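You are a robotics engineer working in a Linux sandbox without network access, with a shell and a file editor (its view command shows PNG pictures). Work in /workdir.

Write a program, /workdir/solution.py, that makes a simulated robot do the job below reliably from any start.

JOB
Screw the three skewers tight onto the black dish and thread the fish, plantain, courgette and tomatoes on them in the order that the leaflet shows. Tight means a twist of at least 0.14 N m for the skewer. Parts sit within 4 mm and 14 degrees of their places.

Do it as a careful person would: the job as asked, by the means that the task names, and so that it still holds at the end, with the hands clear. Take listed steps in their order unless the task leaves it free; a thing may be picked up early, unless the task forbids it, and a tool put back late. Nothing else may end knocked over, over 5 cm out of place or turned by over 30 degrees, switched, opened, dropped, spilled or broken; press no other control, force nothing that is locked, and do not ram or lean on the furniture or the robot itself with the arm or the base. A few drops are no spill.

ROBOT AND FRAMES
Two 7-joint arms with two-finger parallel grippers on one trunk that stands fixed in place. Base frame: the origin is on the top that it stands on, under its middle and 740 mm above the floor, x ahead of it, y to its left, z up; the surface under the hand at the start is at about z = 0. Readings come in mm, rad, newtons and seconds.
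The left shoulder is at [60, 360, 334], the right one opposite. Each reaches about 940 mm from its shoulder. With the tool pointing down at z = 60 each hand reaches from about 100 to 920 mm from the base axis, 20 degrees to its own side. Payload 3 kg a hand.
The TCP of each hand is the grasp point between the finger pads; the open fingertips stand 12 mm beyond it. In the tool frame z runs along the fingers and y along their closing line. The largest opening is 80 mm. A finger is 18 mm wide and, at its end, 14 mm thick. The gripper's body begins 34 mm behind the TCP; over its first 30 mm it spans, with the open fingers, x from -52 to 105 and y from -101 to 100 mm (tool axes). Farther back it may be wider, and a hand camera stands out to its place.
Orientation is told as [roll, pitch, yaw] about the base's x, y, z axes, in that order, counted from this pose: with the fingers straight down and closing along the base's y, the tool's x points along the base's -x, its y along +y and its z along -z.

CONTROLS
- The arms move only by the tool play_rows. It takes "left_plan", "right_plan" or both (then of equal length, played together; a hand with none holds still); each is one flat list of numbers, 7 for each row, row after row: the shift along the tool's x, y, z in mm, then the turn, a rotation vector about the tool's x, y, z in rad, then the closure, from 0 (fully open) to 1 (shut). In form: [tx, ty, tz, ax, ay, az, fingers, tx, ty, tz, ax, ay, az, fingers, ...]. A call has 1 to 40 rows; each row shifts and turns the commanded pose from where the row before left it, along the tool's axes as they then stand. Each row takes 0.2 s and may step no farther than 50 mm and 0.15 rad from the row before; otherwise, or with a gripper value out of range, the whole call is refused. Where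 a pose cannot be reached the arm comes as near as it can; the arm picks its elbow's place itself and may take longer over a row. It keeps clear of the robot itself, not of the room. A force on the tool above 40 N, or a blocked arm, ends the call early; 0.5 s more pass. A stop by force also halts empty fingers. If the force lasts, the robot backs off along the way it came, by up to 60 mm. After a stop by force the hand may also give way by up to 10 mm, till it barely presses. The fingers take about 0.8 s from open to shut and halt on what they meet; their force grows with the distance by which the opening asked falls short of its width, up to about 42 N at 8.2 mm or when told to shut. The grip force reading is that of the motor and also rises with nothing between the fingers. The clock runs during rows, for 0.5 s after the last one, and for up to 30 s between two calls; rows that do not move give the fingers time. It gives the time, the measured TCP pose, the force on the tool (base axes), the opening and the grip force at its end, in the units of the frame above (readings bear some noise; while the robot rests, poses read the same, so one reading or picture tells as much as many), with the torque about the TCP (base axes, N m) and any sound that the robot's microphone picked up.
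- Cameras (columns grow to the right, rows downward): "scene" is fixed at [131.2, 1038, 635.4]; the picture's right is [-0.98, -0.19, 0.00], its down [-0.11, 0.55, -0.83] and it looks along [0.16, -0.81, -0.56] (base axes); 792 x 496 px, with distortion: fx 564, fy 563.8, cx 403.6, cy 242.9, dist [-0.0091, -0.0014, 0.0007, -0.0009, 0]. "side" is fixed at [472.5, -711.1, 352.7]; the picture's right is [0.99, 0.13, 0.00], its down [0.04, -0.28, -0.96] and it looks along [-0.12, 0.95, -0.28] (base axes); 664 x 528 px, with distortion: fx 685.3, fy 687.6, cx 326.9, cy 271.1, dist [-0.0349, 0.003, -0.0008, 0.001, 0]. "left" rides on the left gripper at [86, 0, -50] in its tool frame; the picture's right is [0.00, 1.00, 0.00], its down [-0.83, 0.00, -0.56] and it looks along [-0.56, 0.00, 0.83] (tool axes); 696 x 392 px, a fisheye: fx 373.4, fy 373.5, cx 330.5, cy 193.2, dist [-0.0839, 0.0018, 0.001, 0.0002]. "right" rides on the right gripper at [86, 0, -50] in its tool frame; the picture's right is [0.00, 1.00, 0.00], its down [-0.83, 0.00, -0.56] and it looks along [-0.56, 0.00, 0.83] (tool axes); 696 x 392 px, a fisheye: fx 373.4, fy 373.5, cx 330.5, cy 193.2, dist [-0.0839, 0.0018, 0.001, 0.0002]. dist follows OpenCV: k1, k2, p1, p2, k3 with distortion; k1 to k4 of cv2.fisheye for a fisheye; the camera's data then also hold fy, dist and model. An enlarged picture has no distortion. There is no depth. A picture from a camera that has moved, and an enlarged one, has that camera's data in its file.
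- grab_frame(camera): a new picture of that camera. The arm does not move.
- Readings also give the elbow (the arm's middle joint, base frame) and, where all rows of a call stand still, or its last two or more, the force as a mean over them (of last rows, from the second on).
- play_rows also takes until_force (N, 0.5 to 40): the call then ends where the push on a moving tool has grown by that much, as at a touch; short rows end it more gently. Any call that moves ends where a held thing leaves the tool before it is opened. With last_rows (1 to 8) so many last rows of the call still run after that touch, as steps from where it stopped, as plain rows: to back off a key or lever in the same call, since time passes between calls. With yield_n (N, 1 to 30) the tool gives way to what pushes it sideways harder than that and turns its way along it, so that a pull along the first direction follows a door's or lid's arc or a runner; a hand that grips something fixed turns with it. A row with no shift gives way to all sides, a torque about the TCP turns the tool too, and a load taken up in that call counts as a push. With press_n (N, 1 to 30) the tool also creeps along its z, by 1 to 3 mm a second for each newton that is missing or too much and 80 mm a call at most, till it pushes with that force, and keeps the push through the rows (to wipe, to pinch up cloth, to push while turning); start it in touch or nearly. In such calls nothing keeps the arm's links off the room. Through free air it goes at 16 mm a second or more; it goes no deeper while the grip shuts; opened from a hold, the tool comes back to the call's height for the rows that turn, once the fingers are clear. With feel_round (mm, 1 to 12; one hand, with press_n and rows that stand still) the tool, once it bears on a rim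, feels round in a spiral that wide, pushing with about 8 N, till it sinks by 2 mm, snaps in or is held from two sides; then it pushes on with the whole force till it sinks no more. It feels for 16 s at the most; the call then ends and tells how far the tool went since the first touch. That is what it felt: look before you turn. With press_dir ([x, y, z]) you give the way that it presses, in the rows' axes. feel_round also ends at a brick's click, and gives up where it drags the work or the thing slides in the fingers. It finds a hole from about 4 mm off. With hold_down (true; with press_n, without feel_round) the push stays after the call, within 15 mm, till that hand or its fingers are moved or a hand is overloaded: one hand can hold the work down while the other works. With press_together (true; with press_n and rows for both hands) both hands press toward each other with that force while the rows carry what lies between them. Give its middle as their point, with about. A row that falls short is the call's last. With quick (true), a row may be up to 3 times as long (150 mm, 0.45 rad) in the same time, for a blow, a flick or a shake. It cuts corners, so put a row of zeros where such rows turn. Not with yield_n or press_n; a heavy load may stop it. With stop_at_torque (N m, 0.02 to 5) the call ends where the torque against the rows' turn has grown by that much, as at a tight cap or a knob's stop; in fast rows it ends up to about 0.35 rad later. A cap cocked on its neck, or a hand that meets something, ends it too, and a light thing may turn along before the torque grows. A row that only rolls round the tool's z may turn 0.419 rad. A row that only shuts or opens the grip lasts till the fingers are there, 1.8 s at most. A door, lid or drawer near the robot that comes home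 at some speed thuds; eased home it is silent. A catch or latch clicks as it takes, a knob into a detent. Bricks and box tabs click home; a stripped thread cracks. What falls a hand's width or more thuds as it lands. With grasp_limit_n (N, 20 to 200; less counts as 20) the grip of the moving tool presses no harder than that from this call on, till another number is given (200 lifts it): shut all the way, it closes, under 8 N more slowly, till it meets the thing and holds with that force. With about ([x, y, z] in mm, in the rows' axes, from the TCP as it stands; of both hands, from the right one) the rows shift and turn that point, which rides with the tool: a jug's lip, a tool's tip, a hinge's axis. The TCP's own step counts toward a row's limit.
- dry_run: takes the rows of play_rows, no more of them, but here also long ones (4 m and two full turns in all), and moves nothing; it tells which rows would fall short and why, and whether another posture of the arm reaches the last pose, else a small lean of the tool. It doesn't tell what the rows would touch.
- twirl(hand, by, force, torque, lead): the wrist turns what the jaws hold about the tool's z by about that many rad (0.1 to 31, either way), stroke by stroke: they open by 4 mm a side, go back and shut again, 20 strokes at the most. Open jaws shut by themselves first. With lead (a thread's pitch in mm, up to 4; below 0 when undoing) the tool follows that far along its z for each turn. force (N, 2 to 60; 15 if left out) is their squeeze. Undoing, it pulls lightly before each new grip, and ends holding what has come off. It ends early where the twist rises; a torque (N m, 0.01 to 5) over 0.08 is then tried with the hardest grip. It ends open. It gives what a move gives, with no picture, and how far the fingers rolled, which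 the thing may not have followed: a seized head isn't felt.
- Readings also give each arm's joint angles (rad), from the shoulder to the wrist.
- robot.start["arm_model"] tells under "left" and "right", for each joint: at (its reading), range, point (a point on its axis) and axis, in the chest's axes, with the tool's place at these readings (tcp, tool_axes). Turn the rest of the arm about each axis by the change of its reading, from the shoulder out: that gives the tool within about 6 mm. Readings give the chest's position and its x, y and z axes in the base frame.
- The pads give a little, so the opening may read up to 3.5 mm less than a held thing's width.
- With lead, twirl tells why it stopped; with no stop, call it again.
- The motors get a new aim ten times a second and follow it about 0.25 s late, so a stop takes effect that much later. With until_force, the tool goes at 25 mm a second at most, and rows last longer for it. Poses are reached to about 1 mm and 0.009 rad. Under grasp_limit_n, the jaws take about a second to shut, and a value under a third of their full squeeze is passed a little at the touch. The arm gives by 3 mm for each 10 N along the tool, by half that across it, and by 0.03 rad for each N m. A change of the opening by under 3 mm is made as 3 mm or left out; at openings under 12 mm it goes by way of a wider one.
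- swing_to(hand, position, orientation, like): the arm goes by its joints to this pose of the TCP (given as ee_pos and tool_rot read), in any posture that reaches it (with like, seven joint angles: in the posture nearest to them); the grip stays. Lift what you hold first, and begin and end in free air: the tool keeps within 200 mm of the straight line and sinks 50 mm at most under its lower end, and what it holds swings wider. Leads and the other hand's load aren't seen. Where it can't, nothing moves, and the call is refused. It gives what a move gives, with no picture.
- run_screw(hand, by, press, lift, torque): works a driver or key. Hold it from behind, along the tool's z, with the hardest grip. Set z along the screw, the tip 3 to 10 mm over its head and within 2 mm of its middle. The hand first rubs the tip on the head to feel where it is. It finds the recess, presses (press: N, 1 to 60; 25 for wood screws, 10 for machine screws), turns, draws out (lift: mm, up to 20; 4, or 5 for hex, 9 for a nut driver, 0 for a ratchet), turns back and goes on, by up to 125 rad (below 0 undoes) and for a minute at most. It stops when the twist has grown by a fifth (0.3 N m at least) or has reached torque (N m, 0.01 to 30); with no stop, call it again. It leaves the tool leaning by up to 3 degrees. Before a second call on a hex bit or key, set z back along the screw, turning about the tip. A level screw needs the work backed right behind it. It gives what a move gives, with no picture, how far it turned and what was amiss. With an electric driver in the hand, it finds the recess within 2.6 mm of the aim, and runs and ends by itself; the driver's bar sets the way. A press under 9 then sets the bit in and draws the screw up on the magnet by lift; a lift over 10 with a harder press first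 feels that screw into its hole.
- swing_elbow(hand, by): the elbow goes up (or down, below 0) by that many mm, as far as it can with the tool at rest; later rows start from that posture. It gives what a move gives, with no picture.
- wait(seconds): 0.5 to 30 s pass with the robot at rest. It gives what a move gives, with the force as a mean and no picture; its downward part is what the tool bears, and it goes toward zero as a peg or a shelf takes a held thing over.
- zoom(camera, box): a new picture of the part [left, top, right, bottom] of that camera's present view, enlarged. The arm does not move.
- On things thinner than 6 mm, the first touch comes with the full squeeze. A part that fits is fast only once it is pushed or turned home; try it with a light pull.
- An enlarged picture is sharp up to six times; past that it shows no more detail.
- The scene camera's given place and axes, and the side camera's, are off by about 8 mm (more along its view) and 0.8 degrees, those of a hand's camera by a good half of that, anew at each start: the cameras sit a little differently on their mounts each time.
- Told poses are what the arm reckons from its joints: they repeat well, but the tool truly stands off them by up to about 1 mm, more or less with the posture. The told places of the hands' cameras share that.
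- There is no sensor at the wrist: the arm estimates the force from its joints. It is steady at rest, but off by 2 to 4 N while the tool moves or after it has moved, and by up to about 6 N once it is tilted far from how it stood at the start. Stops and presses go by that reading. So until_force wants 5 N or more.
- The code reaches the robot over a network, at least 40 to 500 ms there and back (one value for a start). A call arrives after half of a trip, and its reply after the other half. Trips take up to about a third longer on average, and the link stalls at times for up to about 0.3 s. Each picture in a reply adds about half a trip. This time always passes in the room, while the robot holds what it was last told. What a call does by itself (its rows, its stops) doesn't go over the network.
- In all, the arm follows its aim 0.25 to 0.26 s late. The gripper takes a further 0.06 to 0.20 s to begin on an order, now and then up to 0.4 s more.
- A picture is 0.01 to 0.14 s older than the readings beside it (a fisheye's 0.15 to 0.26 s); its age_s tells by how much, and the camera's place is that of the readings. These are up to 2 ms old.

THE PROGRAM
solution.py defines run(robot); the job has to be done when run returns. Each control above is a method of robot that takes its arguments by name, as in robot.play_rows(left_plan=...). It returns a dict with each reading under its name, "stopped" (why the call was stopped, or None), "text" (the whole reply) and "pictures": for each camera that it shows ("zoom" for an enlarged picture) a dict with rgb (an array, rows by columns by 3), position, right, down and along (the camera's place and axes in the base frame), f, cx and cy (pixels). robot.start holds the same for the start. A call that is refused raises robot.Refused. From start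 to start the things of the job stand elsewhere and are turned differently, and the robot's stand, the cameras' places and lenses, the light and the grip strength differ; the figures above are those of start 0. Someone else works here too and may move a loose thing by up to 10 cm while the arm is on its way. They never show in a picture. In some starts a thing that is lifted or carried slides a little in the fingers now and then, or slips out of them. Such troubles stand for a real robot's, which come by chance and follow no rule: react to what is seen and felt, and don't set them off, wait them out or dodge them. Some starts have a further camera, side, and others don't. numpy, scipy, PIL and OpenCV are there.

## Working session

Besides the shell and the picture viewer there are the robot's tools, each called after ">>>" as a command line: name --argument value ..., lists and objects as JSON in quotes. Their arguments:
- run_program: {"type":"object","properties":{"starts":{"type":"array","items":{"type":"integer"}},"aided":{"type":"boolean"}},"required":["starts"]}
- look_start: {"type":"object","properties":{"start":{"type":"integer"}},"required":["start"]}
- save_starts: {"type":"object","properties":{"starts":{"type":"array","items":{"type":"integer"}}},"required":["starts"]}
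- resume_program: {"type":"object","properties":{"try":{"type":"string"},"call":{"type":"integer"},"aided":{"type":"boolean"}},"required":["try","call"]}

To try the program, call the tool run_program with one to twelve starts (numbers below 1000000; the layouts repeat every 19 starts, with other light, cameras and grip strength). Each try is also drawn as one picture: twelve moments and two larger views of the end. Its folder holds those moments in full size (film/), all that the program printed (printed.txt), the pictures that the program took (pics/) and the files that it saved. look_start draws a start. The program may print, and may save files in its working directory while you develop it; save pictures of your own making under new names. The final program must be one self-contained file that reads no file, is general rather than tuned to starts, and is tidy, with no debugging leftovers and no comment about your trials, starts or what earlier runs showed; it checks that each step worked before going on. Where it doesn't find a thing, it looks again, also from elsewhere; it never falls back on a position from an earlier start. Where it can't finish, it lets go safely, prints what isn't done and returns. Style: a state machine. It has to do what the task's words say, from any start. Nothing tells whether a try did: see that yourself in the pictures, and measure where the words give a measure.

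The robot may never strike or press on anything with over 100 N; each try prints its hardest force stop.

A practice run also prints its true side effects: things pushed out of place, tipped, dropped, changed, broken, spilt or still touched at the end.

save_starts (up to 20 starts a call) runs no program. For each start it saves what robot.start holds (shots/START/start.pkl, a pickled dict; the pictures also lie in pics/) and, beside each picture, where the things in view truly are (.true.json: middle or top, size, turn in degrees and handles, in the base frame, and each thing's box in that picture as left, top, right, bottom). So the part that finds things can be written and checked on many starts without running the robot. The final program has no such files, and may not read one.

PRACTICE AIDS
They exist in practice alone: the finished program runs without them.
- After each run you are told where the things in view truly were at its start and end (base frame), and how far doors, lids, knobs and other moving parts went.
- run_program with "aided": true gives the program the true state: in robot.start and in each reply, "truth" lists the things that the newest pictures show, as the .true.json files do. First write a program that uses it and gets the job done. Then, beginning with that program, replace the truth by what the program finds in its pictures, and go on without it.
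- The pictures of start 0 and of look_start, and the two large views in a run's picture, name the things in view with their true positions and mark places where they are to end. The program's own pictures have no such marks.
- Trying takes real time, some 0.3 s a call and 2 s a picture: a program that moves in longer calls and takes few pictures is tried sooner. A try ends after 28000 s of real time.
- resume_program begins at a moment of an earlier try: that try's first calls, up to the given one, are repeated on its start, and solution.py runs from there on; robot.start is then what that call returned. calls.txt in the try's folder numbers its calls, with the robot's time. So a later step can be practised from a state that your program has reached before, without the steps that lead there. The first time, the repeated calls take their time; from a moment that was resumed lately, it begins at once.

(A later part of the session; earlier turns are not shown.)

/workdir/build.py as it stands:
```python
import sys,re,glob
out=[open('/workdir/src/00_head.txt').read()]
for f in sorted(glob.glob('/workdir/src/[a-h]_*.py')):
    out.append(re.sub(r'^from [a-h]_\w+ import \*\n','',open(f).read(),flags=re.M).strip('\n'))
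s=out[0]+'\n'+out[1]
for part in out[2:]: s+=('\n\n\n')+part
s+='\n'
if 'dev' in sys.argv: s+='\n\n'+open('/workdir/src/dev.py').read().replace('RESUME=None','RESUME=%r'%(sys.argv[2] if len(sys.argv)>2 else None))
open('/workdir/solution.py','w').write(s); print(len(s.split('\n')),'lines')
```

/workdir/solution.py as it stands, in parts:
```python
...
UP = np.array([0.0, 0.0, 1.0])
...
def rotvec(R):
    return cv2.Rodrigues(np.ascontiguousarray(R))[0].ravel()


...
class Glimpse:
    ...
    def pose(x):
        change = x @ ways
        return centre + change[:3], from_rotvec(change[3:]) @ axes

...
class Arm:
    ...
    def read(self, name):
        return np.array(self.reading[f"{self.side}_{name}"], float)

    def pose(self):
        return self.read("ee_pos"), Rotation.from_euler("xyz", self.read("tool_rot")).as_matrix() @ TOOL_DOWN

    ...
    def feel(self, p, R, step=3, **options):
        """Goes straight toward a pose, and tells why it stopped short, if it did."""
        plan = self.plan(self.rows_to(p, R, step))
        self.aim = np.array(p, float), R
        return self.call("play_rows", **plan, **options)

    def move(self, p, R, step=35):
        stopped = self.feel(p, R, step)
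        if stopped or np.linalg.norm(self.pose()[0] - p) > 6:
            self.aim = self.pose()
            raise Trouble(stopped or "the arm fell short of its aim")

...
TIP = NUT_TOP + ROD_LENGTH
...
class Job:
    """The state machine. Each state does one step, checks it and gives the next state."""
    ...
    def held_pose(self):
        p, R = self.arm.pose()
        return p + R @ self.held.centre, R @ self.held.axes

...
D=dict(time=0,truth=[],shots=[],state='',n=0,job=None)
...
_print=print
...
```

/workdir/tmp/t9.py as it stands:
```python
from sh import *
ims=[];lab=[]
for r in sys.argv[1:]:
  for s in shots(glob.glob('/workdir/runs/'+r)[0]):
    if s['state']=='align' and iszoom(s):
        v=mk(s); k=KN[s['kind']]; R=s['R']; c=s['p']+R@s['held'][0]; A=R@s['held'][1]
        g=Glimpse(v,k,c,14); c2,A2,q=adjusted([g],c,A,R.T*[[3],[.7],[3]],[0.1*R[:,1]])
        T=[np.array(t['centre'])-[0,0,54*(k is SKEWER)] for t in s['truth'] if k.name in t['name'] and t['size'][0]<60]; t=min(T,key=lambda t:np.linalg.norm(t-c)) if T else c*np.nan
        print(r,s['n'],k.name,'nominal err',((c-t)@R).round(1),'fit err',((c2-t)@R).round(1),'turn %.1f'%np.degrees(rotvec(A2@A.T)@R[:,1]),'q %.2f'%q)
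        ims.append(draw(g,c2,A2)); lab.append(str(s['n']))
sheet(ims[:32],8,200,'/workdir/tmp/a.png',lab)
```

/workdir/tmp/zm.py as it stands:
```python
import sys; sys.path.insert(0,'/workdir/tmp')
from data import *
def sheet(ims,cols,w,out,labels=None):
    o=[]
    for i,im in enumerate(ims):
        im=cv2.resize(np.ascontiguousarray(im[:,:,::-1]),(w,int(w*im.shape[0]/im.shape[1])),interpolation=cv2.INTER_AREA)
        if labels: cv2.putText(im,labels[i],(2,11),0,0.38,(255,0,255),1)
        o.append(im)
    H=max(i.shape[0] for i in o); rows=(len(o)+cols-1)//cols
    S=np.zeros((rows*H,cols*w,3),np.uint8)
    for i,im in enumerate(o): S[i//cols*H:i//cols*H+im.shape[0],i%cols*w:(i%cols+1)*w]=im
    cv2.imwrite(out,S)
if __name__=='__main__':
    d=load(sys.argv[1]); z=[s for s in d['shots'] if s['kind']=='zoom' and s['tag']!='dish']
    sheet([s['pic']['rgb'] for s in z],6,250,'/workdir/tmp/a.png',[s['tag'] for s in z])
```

View /workdir/tmp/a.png

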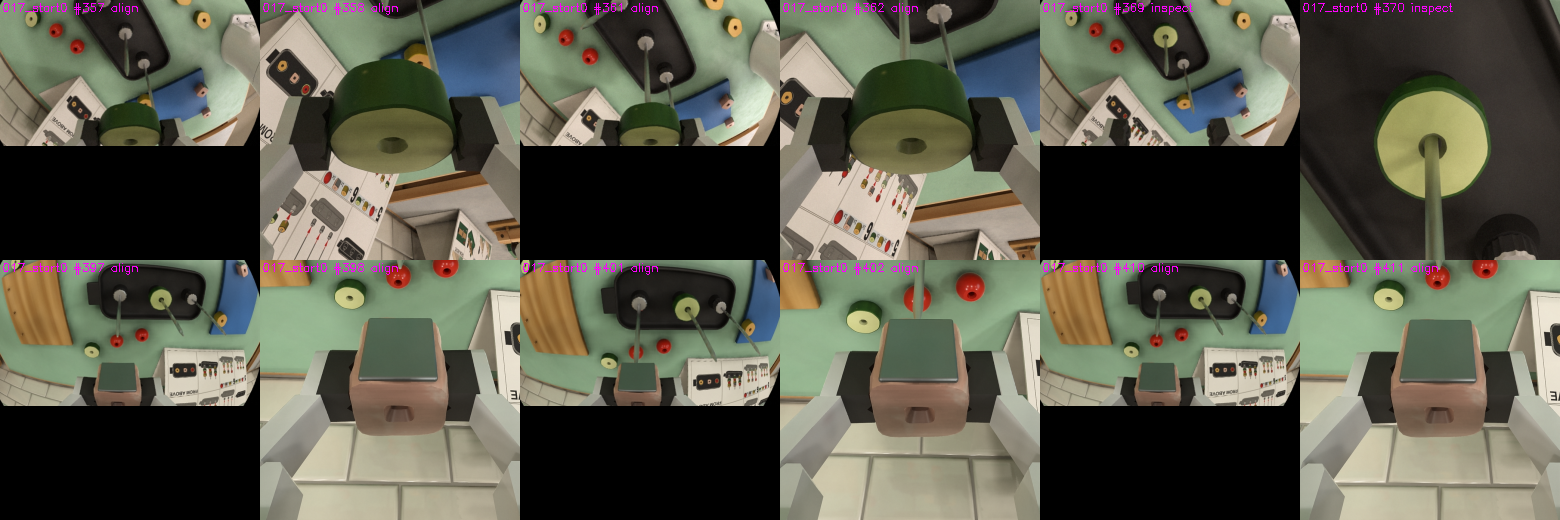

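```bash
cd /workdir
cat > tmp/x.sh <<'E'
#!/bin/bash
cd /workdir; f=$(ls /workdir/runs/$1/st_$(printf %04d $2)_*.pkl | tail -1); echo $f; python build.py dev $f; [ -n "$3" ] && cat $3 >> solution.py; true
E
chmod +x tmp/x.sh; cat > tmp/e1.py <<'E'
def thread(s):
    arm=s.arm; d=s.descent; k=s.held.kind; D['robot'].grab_frame(camera='scene')
    def depth(): return TIP-(s.held_pose()[0][2]-k.height/2)
    z0=d.p[2]+depth()*0; top=d.ready-9*UP
    for opt in (dict(until_force=5),dict(until_force=8,yield_n=3)):
      for off in ((0,0),(1.5,0),(-1.5,0),(3,0),(-3,0),(0,1.5),(0,-1.5),(0,3),(0,-3),(4.5,0),(0,4.5),(6,0)):
        o=np.r_[off,0]; arm.move(top+o,d.R,10)
        st=arm.feel(top+o-24*UP,d.R,1.2,**opt)
        _print(opt,off,'depth %.1f'%depth(),'xy',(arm.pose()[0]-d.p)[:2].round(1),'rot',np.degrees(rotvec(arm.pose()[1]@d.R.T)).round(1),'F',arm.read('force'),'op',arm.read('opening'),(st or '')[8:18])
        arm.move(np.r_[arm.aim[0][:2],top[2]],arm.aim[1],10)
      D['robot'].grab_frame(camera='scene'); _print([(t['centre'],t['yaw'],t['tilt']) for t in D['truth'] if np.linalg.norm(np.array(t['centre'][:2])-d.p[:2])<70],arm.pose()[0])
Job.thread=thread
E
tmp/x.sh 017_start0 403 tmp/e1.py; sed -n 400,405p runs/017_start0/calls.txt
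```

```text
/workdir/runs/017_start0/st_0403_thread.pkl
1607 lines
400 981.0 s grab_frame
401 981.3 s zoom
402 982.4 s play_rows
403 984.9 s play_rows
404 986.1 s wait
405 987.1 s play_rows
```

>>> resume_program --try "017_start0" --call 403 --aided true

```text
start 0: the program ran to its end; ended at 1547 s after 467 calls; force stops 0; side effects: none; picture: runs/018_start0/film.png
truly, at the start (base frame, mm): skewer dish middle [351.0, 189.0, 15.0], turned -87.0 degrees; plantain slice middle [210.0, 182.0, 11.0], turned -20.0 degrees; fish chunk middle [332.0, 566.0, 25.0], turned -36.0 degrees; courgette slice middle [547.0, -142.0, 9.0], turned 56.0 degrees; cherry tomato middle [177.0, -16.0, 14.0], turned -35.0 degrees; courgette slice middle [250.0, -138.0, 9.0], turned 88.0 degrees; cherry tomato middle [476.0, 126.0, 14.0], turned -15.0 degrees; plantain slice middle [180.0, 246.0, 11.0], turned 16.0 degrees; fish chunk middle [225.0, 442.0, 25.0], turned -53.0 degrees; fish chunk middle [210.0, 583.0, 25.0], turned -78.0 degrees; courgette slice middle [516.0, 60.0, 9.0], turned 60.0 degrees; cherry tomato middle [455.0, 185.0, 14.0], turned 117.0 degrees; plantain slice middle [388.0, 398.0, 23.0], turned -11.0 degrees; skewer middle [321.0, -184.0, 85.0], turned -85.0 degrees; skewer middle [396.0, -178.0, 85.0], turned -85.0 degrees; skewer middle [471.0, -172.0, 85.0], turned -85.0 degrees
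truly, at the end (base frame, mm): skewer dish middle [350.0, 190.0, 15.0], turned -87.0 degrees; plantain slice middle [210.0, 182.0, 11.0], turned -20.0 degrees; fish chunk middle [240.0, 59.0, 13.0], turned -152.0 degrees; courgette slice middle [347.0, 249.0, 27.0], turned -115.0 degrees; cherry tomato middle [177.0, -16.0, 14.0], turned -35.0 degrees; courgette slice middle [250.0, -138.0, 9.0], turned 88.0 degrees; cherry tomato middle [476.0, 126.0, 14.0], turned -15.0 degrees; plantain slice middle [180.0, 246.0, 11.0], turned 16.0 degrees; fish chunk middle [225.0, 442.0, 25.0], turned -53.0 degrees; fish chunk middle [210.0, 583.0, 25.0], turned -78.0 degrees; courgette slice middle [516.0, 60.0, 9.0], turned 60.0 degrees; cherry tomato middle [455.0, 185.0, 14.0], turned 117.0 degrees; plantain slice middle [388.0, 398.0, 23.0], turned -11.0 degrees; skewer middle [366.0, 116.0, 22.0], turned -168.0 degrees; skewer middle [346.0, 277.0, 91.0], turned 115.0 degrees; skewer middle [290.0, 190.0, 23.0], turned -125.0 degrees
5) depth 15.5 xy [0.3 1.1] rot [-0.1  0.1 -0.1] F [ 0.4 -0.6  1.1] op 29.9 
{'until_force': 5} (0, -1.5) depth 14.6 xy [ 0.1 -1.7] rot [-0.1  0.1 -0.1] F [ 0.7 -0.7  1.6] op 29.9 
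thread: the arm fell short of its aim
{'until_force': 5} (0, 0) depth 20.0 xy [-0.2 -0.2] rot [-0.1  0.1 -0. ] F [0.6 1.2 1.6] op 29.9 
{'until_force': 5} (1.5, 0) depth 19.6 xy [ 2.2 -0.7] rot [-0.1  0.1 -0. ] F [ 1.3 -0.2  1.7] op 29.9 
{'until_force': 5} (-1.5, 0) depth 18.5 xy [-1.2  0.4] rot [-0.   0.1 -0. ] F [ 1.1 -0.2  0.4] op 29.9 
{'until_force': 5} (3, 0) depth 17.3 xy [ 3.1 -0.2] rot [-0.1  0.1 -0. ] F [1.6 0.  0. ] op 29.9 
{'until_force': 5} (-3, 0) depth 16.9 xy [-2.7  0. ] rot [-0.   0.1 -0. ] F [1.  0.4 0.4] op 29.9 
{'until_force': 5} (0, 1.5) depth 15.3 xy [0.6 1.4] rot [-0.1  0.1 -0. ] F [1.8 0.4 0.6] op 29.9 
thread: the arm fell short of its aim
{'until_force': 5} (0, 0) depth 20.2 xy [-0.1  0.2] rot [-0.1  0.1  0. ] F [-0.5 -0.2  0.6] op 29.9 
{'until_force': 5} (1.5, 0) depth 19.2 xy [1.6 0. ] rot [-0.1  0.1  0. ] F [ 0.5  0.6 -0.4] op 29.9 
{'until_force': 5} (-1.5, 0) depth 18.5 xy [-1.7  0.2] rot [-0.   0.1  0. ] F [ 0.6 -0.1  2. ] op 29.9 
{'until_force': 5} (3, 0) depth 17.0 xy [ 3.1 -0.1] rot [-0.1  0.1  0. ] F [0.6 0.1 0.5] op 29.9 
{'until_force': 5} (-3, 0) depth 16.3 xy [-2.9  0.2] rot [-0.1  0.1  0. ] F [0.2 1.6 1.1] op 29.9 
{'until_force': 5} (0, 1.5) depth 15.7 xy [0.1 1.2] rot [-0.1  0.1  0. ] F [0.5 0.  0.6] op 29.9 
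{'until_force': 5} (0, -1.5) depth 14.8 xy [ 0.7 -1.4] rot [-0.1  0.1  0. ] F [0.4 0.7 0.8] op 29.9 
thread: the arm fell short of its aim
{'until_force': 5} (0, 0) depth 20.3 xy [0.4 0.1] rot [-0.1  0.1 -0.1] F [ 0.7 -1.5  1. ] op 29.9 
{'until_force': 5} (1.5, 0) depth 18.9 xy [ 1.6 -0.3] rot [-0.1  0.1 -0.1] F [1.1 0.6 1.6] op 29.9 
{'until_force': 5} (-1.5, 0) depth 17.7 xy [-1.6 -0.3] rot [-0.   0.1 -0.1] F [1.2 0.7 0.4] op 29.9 
{'until_force': 5} (3, 0) depth 17.4 xy [3.5 0.1] rot [-0.1  0.1 -0.1] F [1.4 2.  1.4] op 29.9 
{'until_force': 5} (-3, 0) depth 16.5 xy [-2.5 -0. ] rot [-0.1  0.1 -0.1] F [0.8 0.7 0.8] op 29.9 
{'until_force': 5} (0, 1.5) depth 15.4 xy [0.1 1.2] rot [-0.1  0.1 -0.1] F [ 1.1  0.8 -0.1] op 29.9 
{'until_force': 5} (0, -1.5) depth 14.2 xy [ 0.7 -1.7] rot [-0.1  0.1 -0.1] F [0.4 1.5 0.7] op 29.9 
thread: the arm fell short of its aim
Not done: skewer 1 lacks plantain, fish, courgette, tomato.
Not done: skewer 2 lacks tomato, plantain, fish.
Not done: skewer 3 lacks fish, courgette, tomato, plantain.
```

```bash
cd /workdir; cat > tmp/e1.py <<'E'
def thread(s):
    arm=s.arm; d=s.descent; k=s.held.kind
    def depth(): return TIP-(s.held_pose()[0][2]-k.height/2)
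    def tr():
        D['robot'].grab_frame(camera='scene'); _print([(t['centre'],t['yaw'],t['tilt']) for t in D['truth'] if np.linalg.norm(np.array(t['centre'][:2])-d.p[:2])<70],arm.pose()[0])
    tr(); top=d.ready-9*UP; o=[]
    for opt in ({},dict(until_force=5)):
        for i in range(3):
            arm.feel(d.ready+20*UP,d.R,10); o.append((arm.pose()[0]-arm.aim[0]).round(1).tolist())
            arm.feel(d.ready,d.R,1.2,**opt); o.append((arm.pose()[0]-arm.aim[0]).round(1).tolist())
        _print(opt,o); o=[]
    for opt in (dict(until_force=5),dict(until_force=8,yield_n=3)):
      for off in ((0,0),(1.5,0),(-1.5,0),(3,0),(-3,0),(0,1.5),(0,-1.5),(0,3),(0,-3),(4.5,0),(0,4.5)):
        o=np.r_[off,0]; arm.aim=arm.pose()[0],arm.aim[1]; arm.feel(top+o,d.R,10)
        st=arm.feel(top+o-24*UP,d.R,1.2,**opt)
        _print(off,'d %.1f'%depth(),(arm.pose()[0]-d.p)[:2].round(1),'rot %.1f'%np.degrees(np.linalg.norm(rotvec(arm.pose()[1]@d.R.T))),'F',arm.read('force'),arm.read('opening'),(st or '')[11:18])
        arm.feel(np.r_[arm.aim[0][:2],top[2]],arm.aim[1],10)
      tr()
Job.thread=thread; Job.recover=Job.report
E
tmp/x.sh 017_start21 417 tmp/e1.py
```

```text
/workdir/runs/017_start21/st_0417_thread.pkl
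1607 lines
```

>>> resume_program --try "017_start21" --call 417 --aided true

```text
start 21: the program ran to its end; ended at 1089 s after 81 calls; force stops 0; side effects: grill fish2 is still touched; picture: runs/019_start21/film.png
truly, at the start (base frame, mm): skewer dish middle [355.0, -92.0, 15.0], turned -89.0 degrees; plantain slice middle [459.0, 296.0, 11.0], turned 58.0 degrees; fish chunk middle [329.0, 205.0, 25.0], turned -153.0 degrees; courgette slice middle [427.0, -544.0, 9.0], turned 116.0 degrees; cherry tomato middle [487.0, -375.0, 26.0], turned 80.0 degrees; courgette slice middle [186.0, -401.0, 9.0], turned -113.0 degrees; cherry tomato middle [498.0, -488.0, 14.0], turned -172.0 degrees; plantain slice middle [526.0, -137.0, 11.0], turned 52.0 degrees; fish chunk middle [481.0, 37.0, 17.0], turned 20.0 degrees; fish chunk middle [456.0, -81.0, 13.0], turned 154.0 degrees; courgette slice middle [227.0, -103.0, 9.0], turned 160.0 degrees; cherry tomato middle [503.0, -230.0, 14.0], turned 117.0 degrees; plantain slice middle [228.0, -18.0, 11.0], turned -52.0 degrees; skewer middle [285.0, -455.0, 85.0], turned -99.0 degrees; skewer middle [359.0, -467.0, 85.0], turned -99.0 degrees; skewer middle [433.0, -479.0, 85.0], turned -99.0 degrees
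truly, at the end (base frame, mm): skewer dish middle [352.0, -87.0, 15.0], turned -90.0 degrees; plantain slice middle [459.0, 296.0, 11.0], turned 58.0 degrees; fish chunk middle [329.0, 205.0, 25.0], turned -153.0 degrees; courgette slice middle [353.0, -74.0, 45.0], turned -109.0 degrees; cherry tomato middle [486.0, -375.0, 26.0], turned 80.0 degrees; courgette slice middle [186.0, -401.0, 9.0], turned -113.0 degrees; cherry tomato middle [498.0, -488.0, 14.0], turned -172.0 degrees; plantain slice middle [526.0, -137.0, 11.0], turned 52.0 degrees; fish chunk middle [481.0, 37.0, 17.0], turned 20.0 degrees; fish chunk middle [354.0, -143.0, 179.0], turned -90.0 degrees; courgette slice middle [227.0, -103.0, 9.0], turned 160.0 degrees; cherry tomato middle [503.0, -230.0, 14.0], turned 117.0 degrees; plantain slice middle [352.0, 1.0, 47.0], turned -78.0 degrees; skewer middle [353.0, -150.0, 91.0], turned -70.0 degrees; skewer middle [352.0, 0.0, 91.0], turned -38.0 degrees; skewer middle [352.0, -75.0, 91.0], turned -21.0 degrees
[([353.0, -88.0, 15.0], -90.0, 0), ([353.0, -148.0, 187.0], -90.0, 0), ([353.0, -150.0, 91.0], -70.0, 0)] [ 352.8 -149.5  193.3]
{} [[-0.1, 0.3, -0.4], [-0.1, 0.2, 0.8], [-0.2, 0.0, -0.3], [-0.0, 0.4, 0.8], [-0.3, 0.0, 0.6], [0.1, 0.2, 1.8]]
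{'until_force': 5} [[-0.2, -0.1, 0.9], [0.3, -0.2, 2.3], [-0.0, 0.4, 1.8], [0.3, 0.4, 2.5], [-0.1, 0.2, 2.5], [0.4, 0.5, 2.7]]
(0, 0) d 8.2 [-0.1 -0.5] rot 0.2 F [-0.3  1.  -0.8] 31.2 row 12 
(1.5, 0) d 6.2 [ 0.6 -0.5] rot 0.3 F [-0.3  0.   0. ] 31.2 row 11 
(-1.5, 0) d 9.2 [-0.9 -1. ] rot 0.1 F [-0.5 -0.6 -2.1] 31.2 row 13 
(3, 0) d -0.0 [4.2 0.1] rot 0.1 F [-1.1  0.2 -0.5] 31.2 row 5 (
(-3, 0) d 1.8 [-2.6  0. ] rot 0.1 F [ 0.3  0.8 -1.1] 31.2 row 7 (
(0, 1.5) d 1.5 [0.3 1.3] rot 0.4 F [-2.4 -3.1  0.8] 31.2 row 7 (
(0, -1.5) d 21.5 [ 0.1 -1.4] rot 0.1 F [-1.2 -1.2 -1.2] 31.2 
(0, 3) d 0.1 [0.2 3. ] rot 0.2 F [-1.7  0.5  1.9] 31.2 row 5 (
(0, -3) d 21.2 [ 0.1 -3. ] rot 0.2 F [-0.6  0.2 -2.1] 31.2 
(4.5, 0) d -0.0 [4.9 0.4] rot 0.2 F [ 0.1  1.8 -0.2] 31.2 row 6 (
(0, 4.5) d -0.1 [0.1 5.1] rot 0.3 F [-0.8  0.9  0.3] 31.2 row 6 (
[([353.0, -88.0, 15.0], -90.0, 0), ([354.0, -144.0, 179.0], -90.0, 0), ([353.0, -150.0, 91.0], -70.0, 0)] [ 353.5 -145.   184.4]
(0, 0) d 21.0 [-0.2 -1.5] rot 0.3 F [-0.8  0.4 -1.2] 31.2 
(1.5, 0) d 10.1 [ 1. -1.] rot 1.4 F [-0.8  0.2  0. ] 31.2 row 13 
(-1.5, 0) d 12.0 [-0.  -0.6] rot 1.6 F [-0.4 -0.6  1. ] 31.2 row 16 
(3, 0) d 0.1 [3.9 0.8] rot 0.4 F [-2.8  0.8  0.3] 31.2 row 6 (
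(-3, 0) d 20.3 [-1.5 -1.3] rot 1.6 F [ 2.8 -1.4  0.6] 31.0 
(0, 1.5) d 0.2 [0.9 2.4] rot 1.7 F [-0.4  1.1 -1.3] 31.2 row 6 (
(0, -1.5) d 20.6 [-0.3 -1.3] rot 0.7 F [-0.5  0.9 -1.1] 31.2 
(0, 3) d 0.2 [0.8 2.8] rot 0.7 F [-0.6  0.7  0.3] 31.2 row 7 (
(0, -3) d 21.0 [-0.5 -2.4] rot 1.5 F [-2.  -0.4 -1.4] 31.2 
(4.5, 0) d 0.1 [4.8 0.1] rot 1.5 F [-1.2  2.1 -0.6] 31.2 row 6 (
(0, 4.5) d 0.1 [0.7 4.6] rot 0.2 F [-2.  -0.9 -0.1] 31.2 row 7 (
[([352.0, -87.0, 15.0], -90.0, 0), ([354.0, -143.0, 179.0], -90.0, 1), ([353.0, -150.0, 91.0], -70.0, 0)] [ 353.9 -144.8  184.7]
```

```bash
cd /workdir; ls; ls src tmp runs | head -100; wc -l src/*
```

```text
__pycache__
build.py
lib0.py
pics
runs
shots
solution.py
src
start0
tmp
runs:
002_start1
003_start0
004_start0
005_start0
006_start0
007_start0
008_start0
009_start0
010_start0
011_start0
012_start0
013_start1
014_start20
014_start21
015_start22
015_start26
015_start27
015_start30
015_start32
015_start36
015_start37
015_start38
016_start0
016_start21
017_start0
017_start21
018_start0
019_start21

src:
00_head.txt
__pycache__
a_base.py
c_colour.py
c_view.py
d_things.py
dev.py
e_arm.py
f_scene.py
g_plan.py
h_job.py

tmp:
a.png
all_left0.png
all_left1.png
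all_right0.png
all_right1.png
all_scene0.png
all_scene1.png
all_side0.png
all_side1.png
b.png
cal.pkl
cal_all.pkl
cal_frame.pkl
col.py
collect.py
data.py
dishfit.py
e1.py
geo.py
lg
mont.py
runs
sh.py
sub.py
summ.py
t1.py
t2.py
t3.py
t4.py
t5.py
t6.py
t7.py
t8.py
t9.py
x.sh
zm.py
      5 src/00_head.txt
      0 src/__pycache__
     86 src/a_base.py
     37 src/c_colour.py
     95 src/c_view.py
    166 src/d_things.py
     97 src/dev.py
    149 src/e_arm.py
    276 src/f_scene.py
    210 src/g_plan.py
    487 src/h_job.py
   1608 total
```

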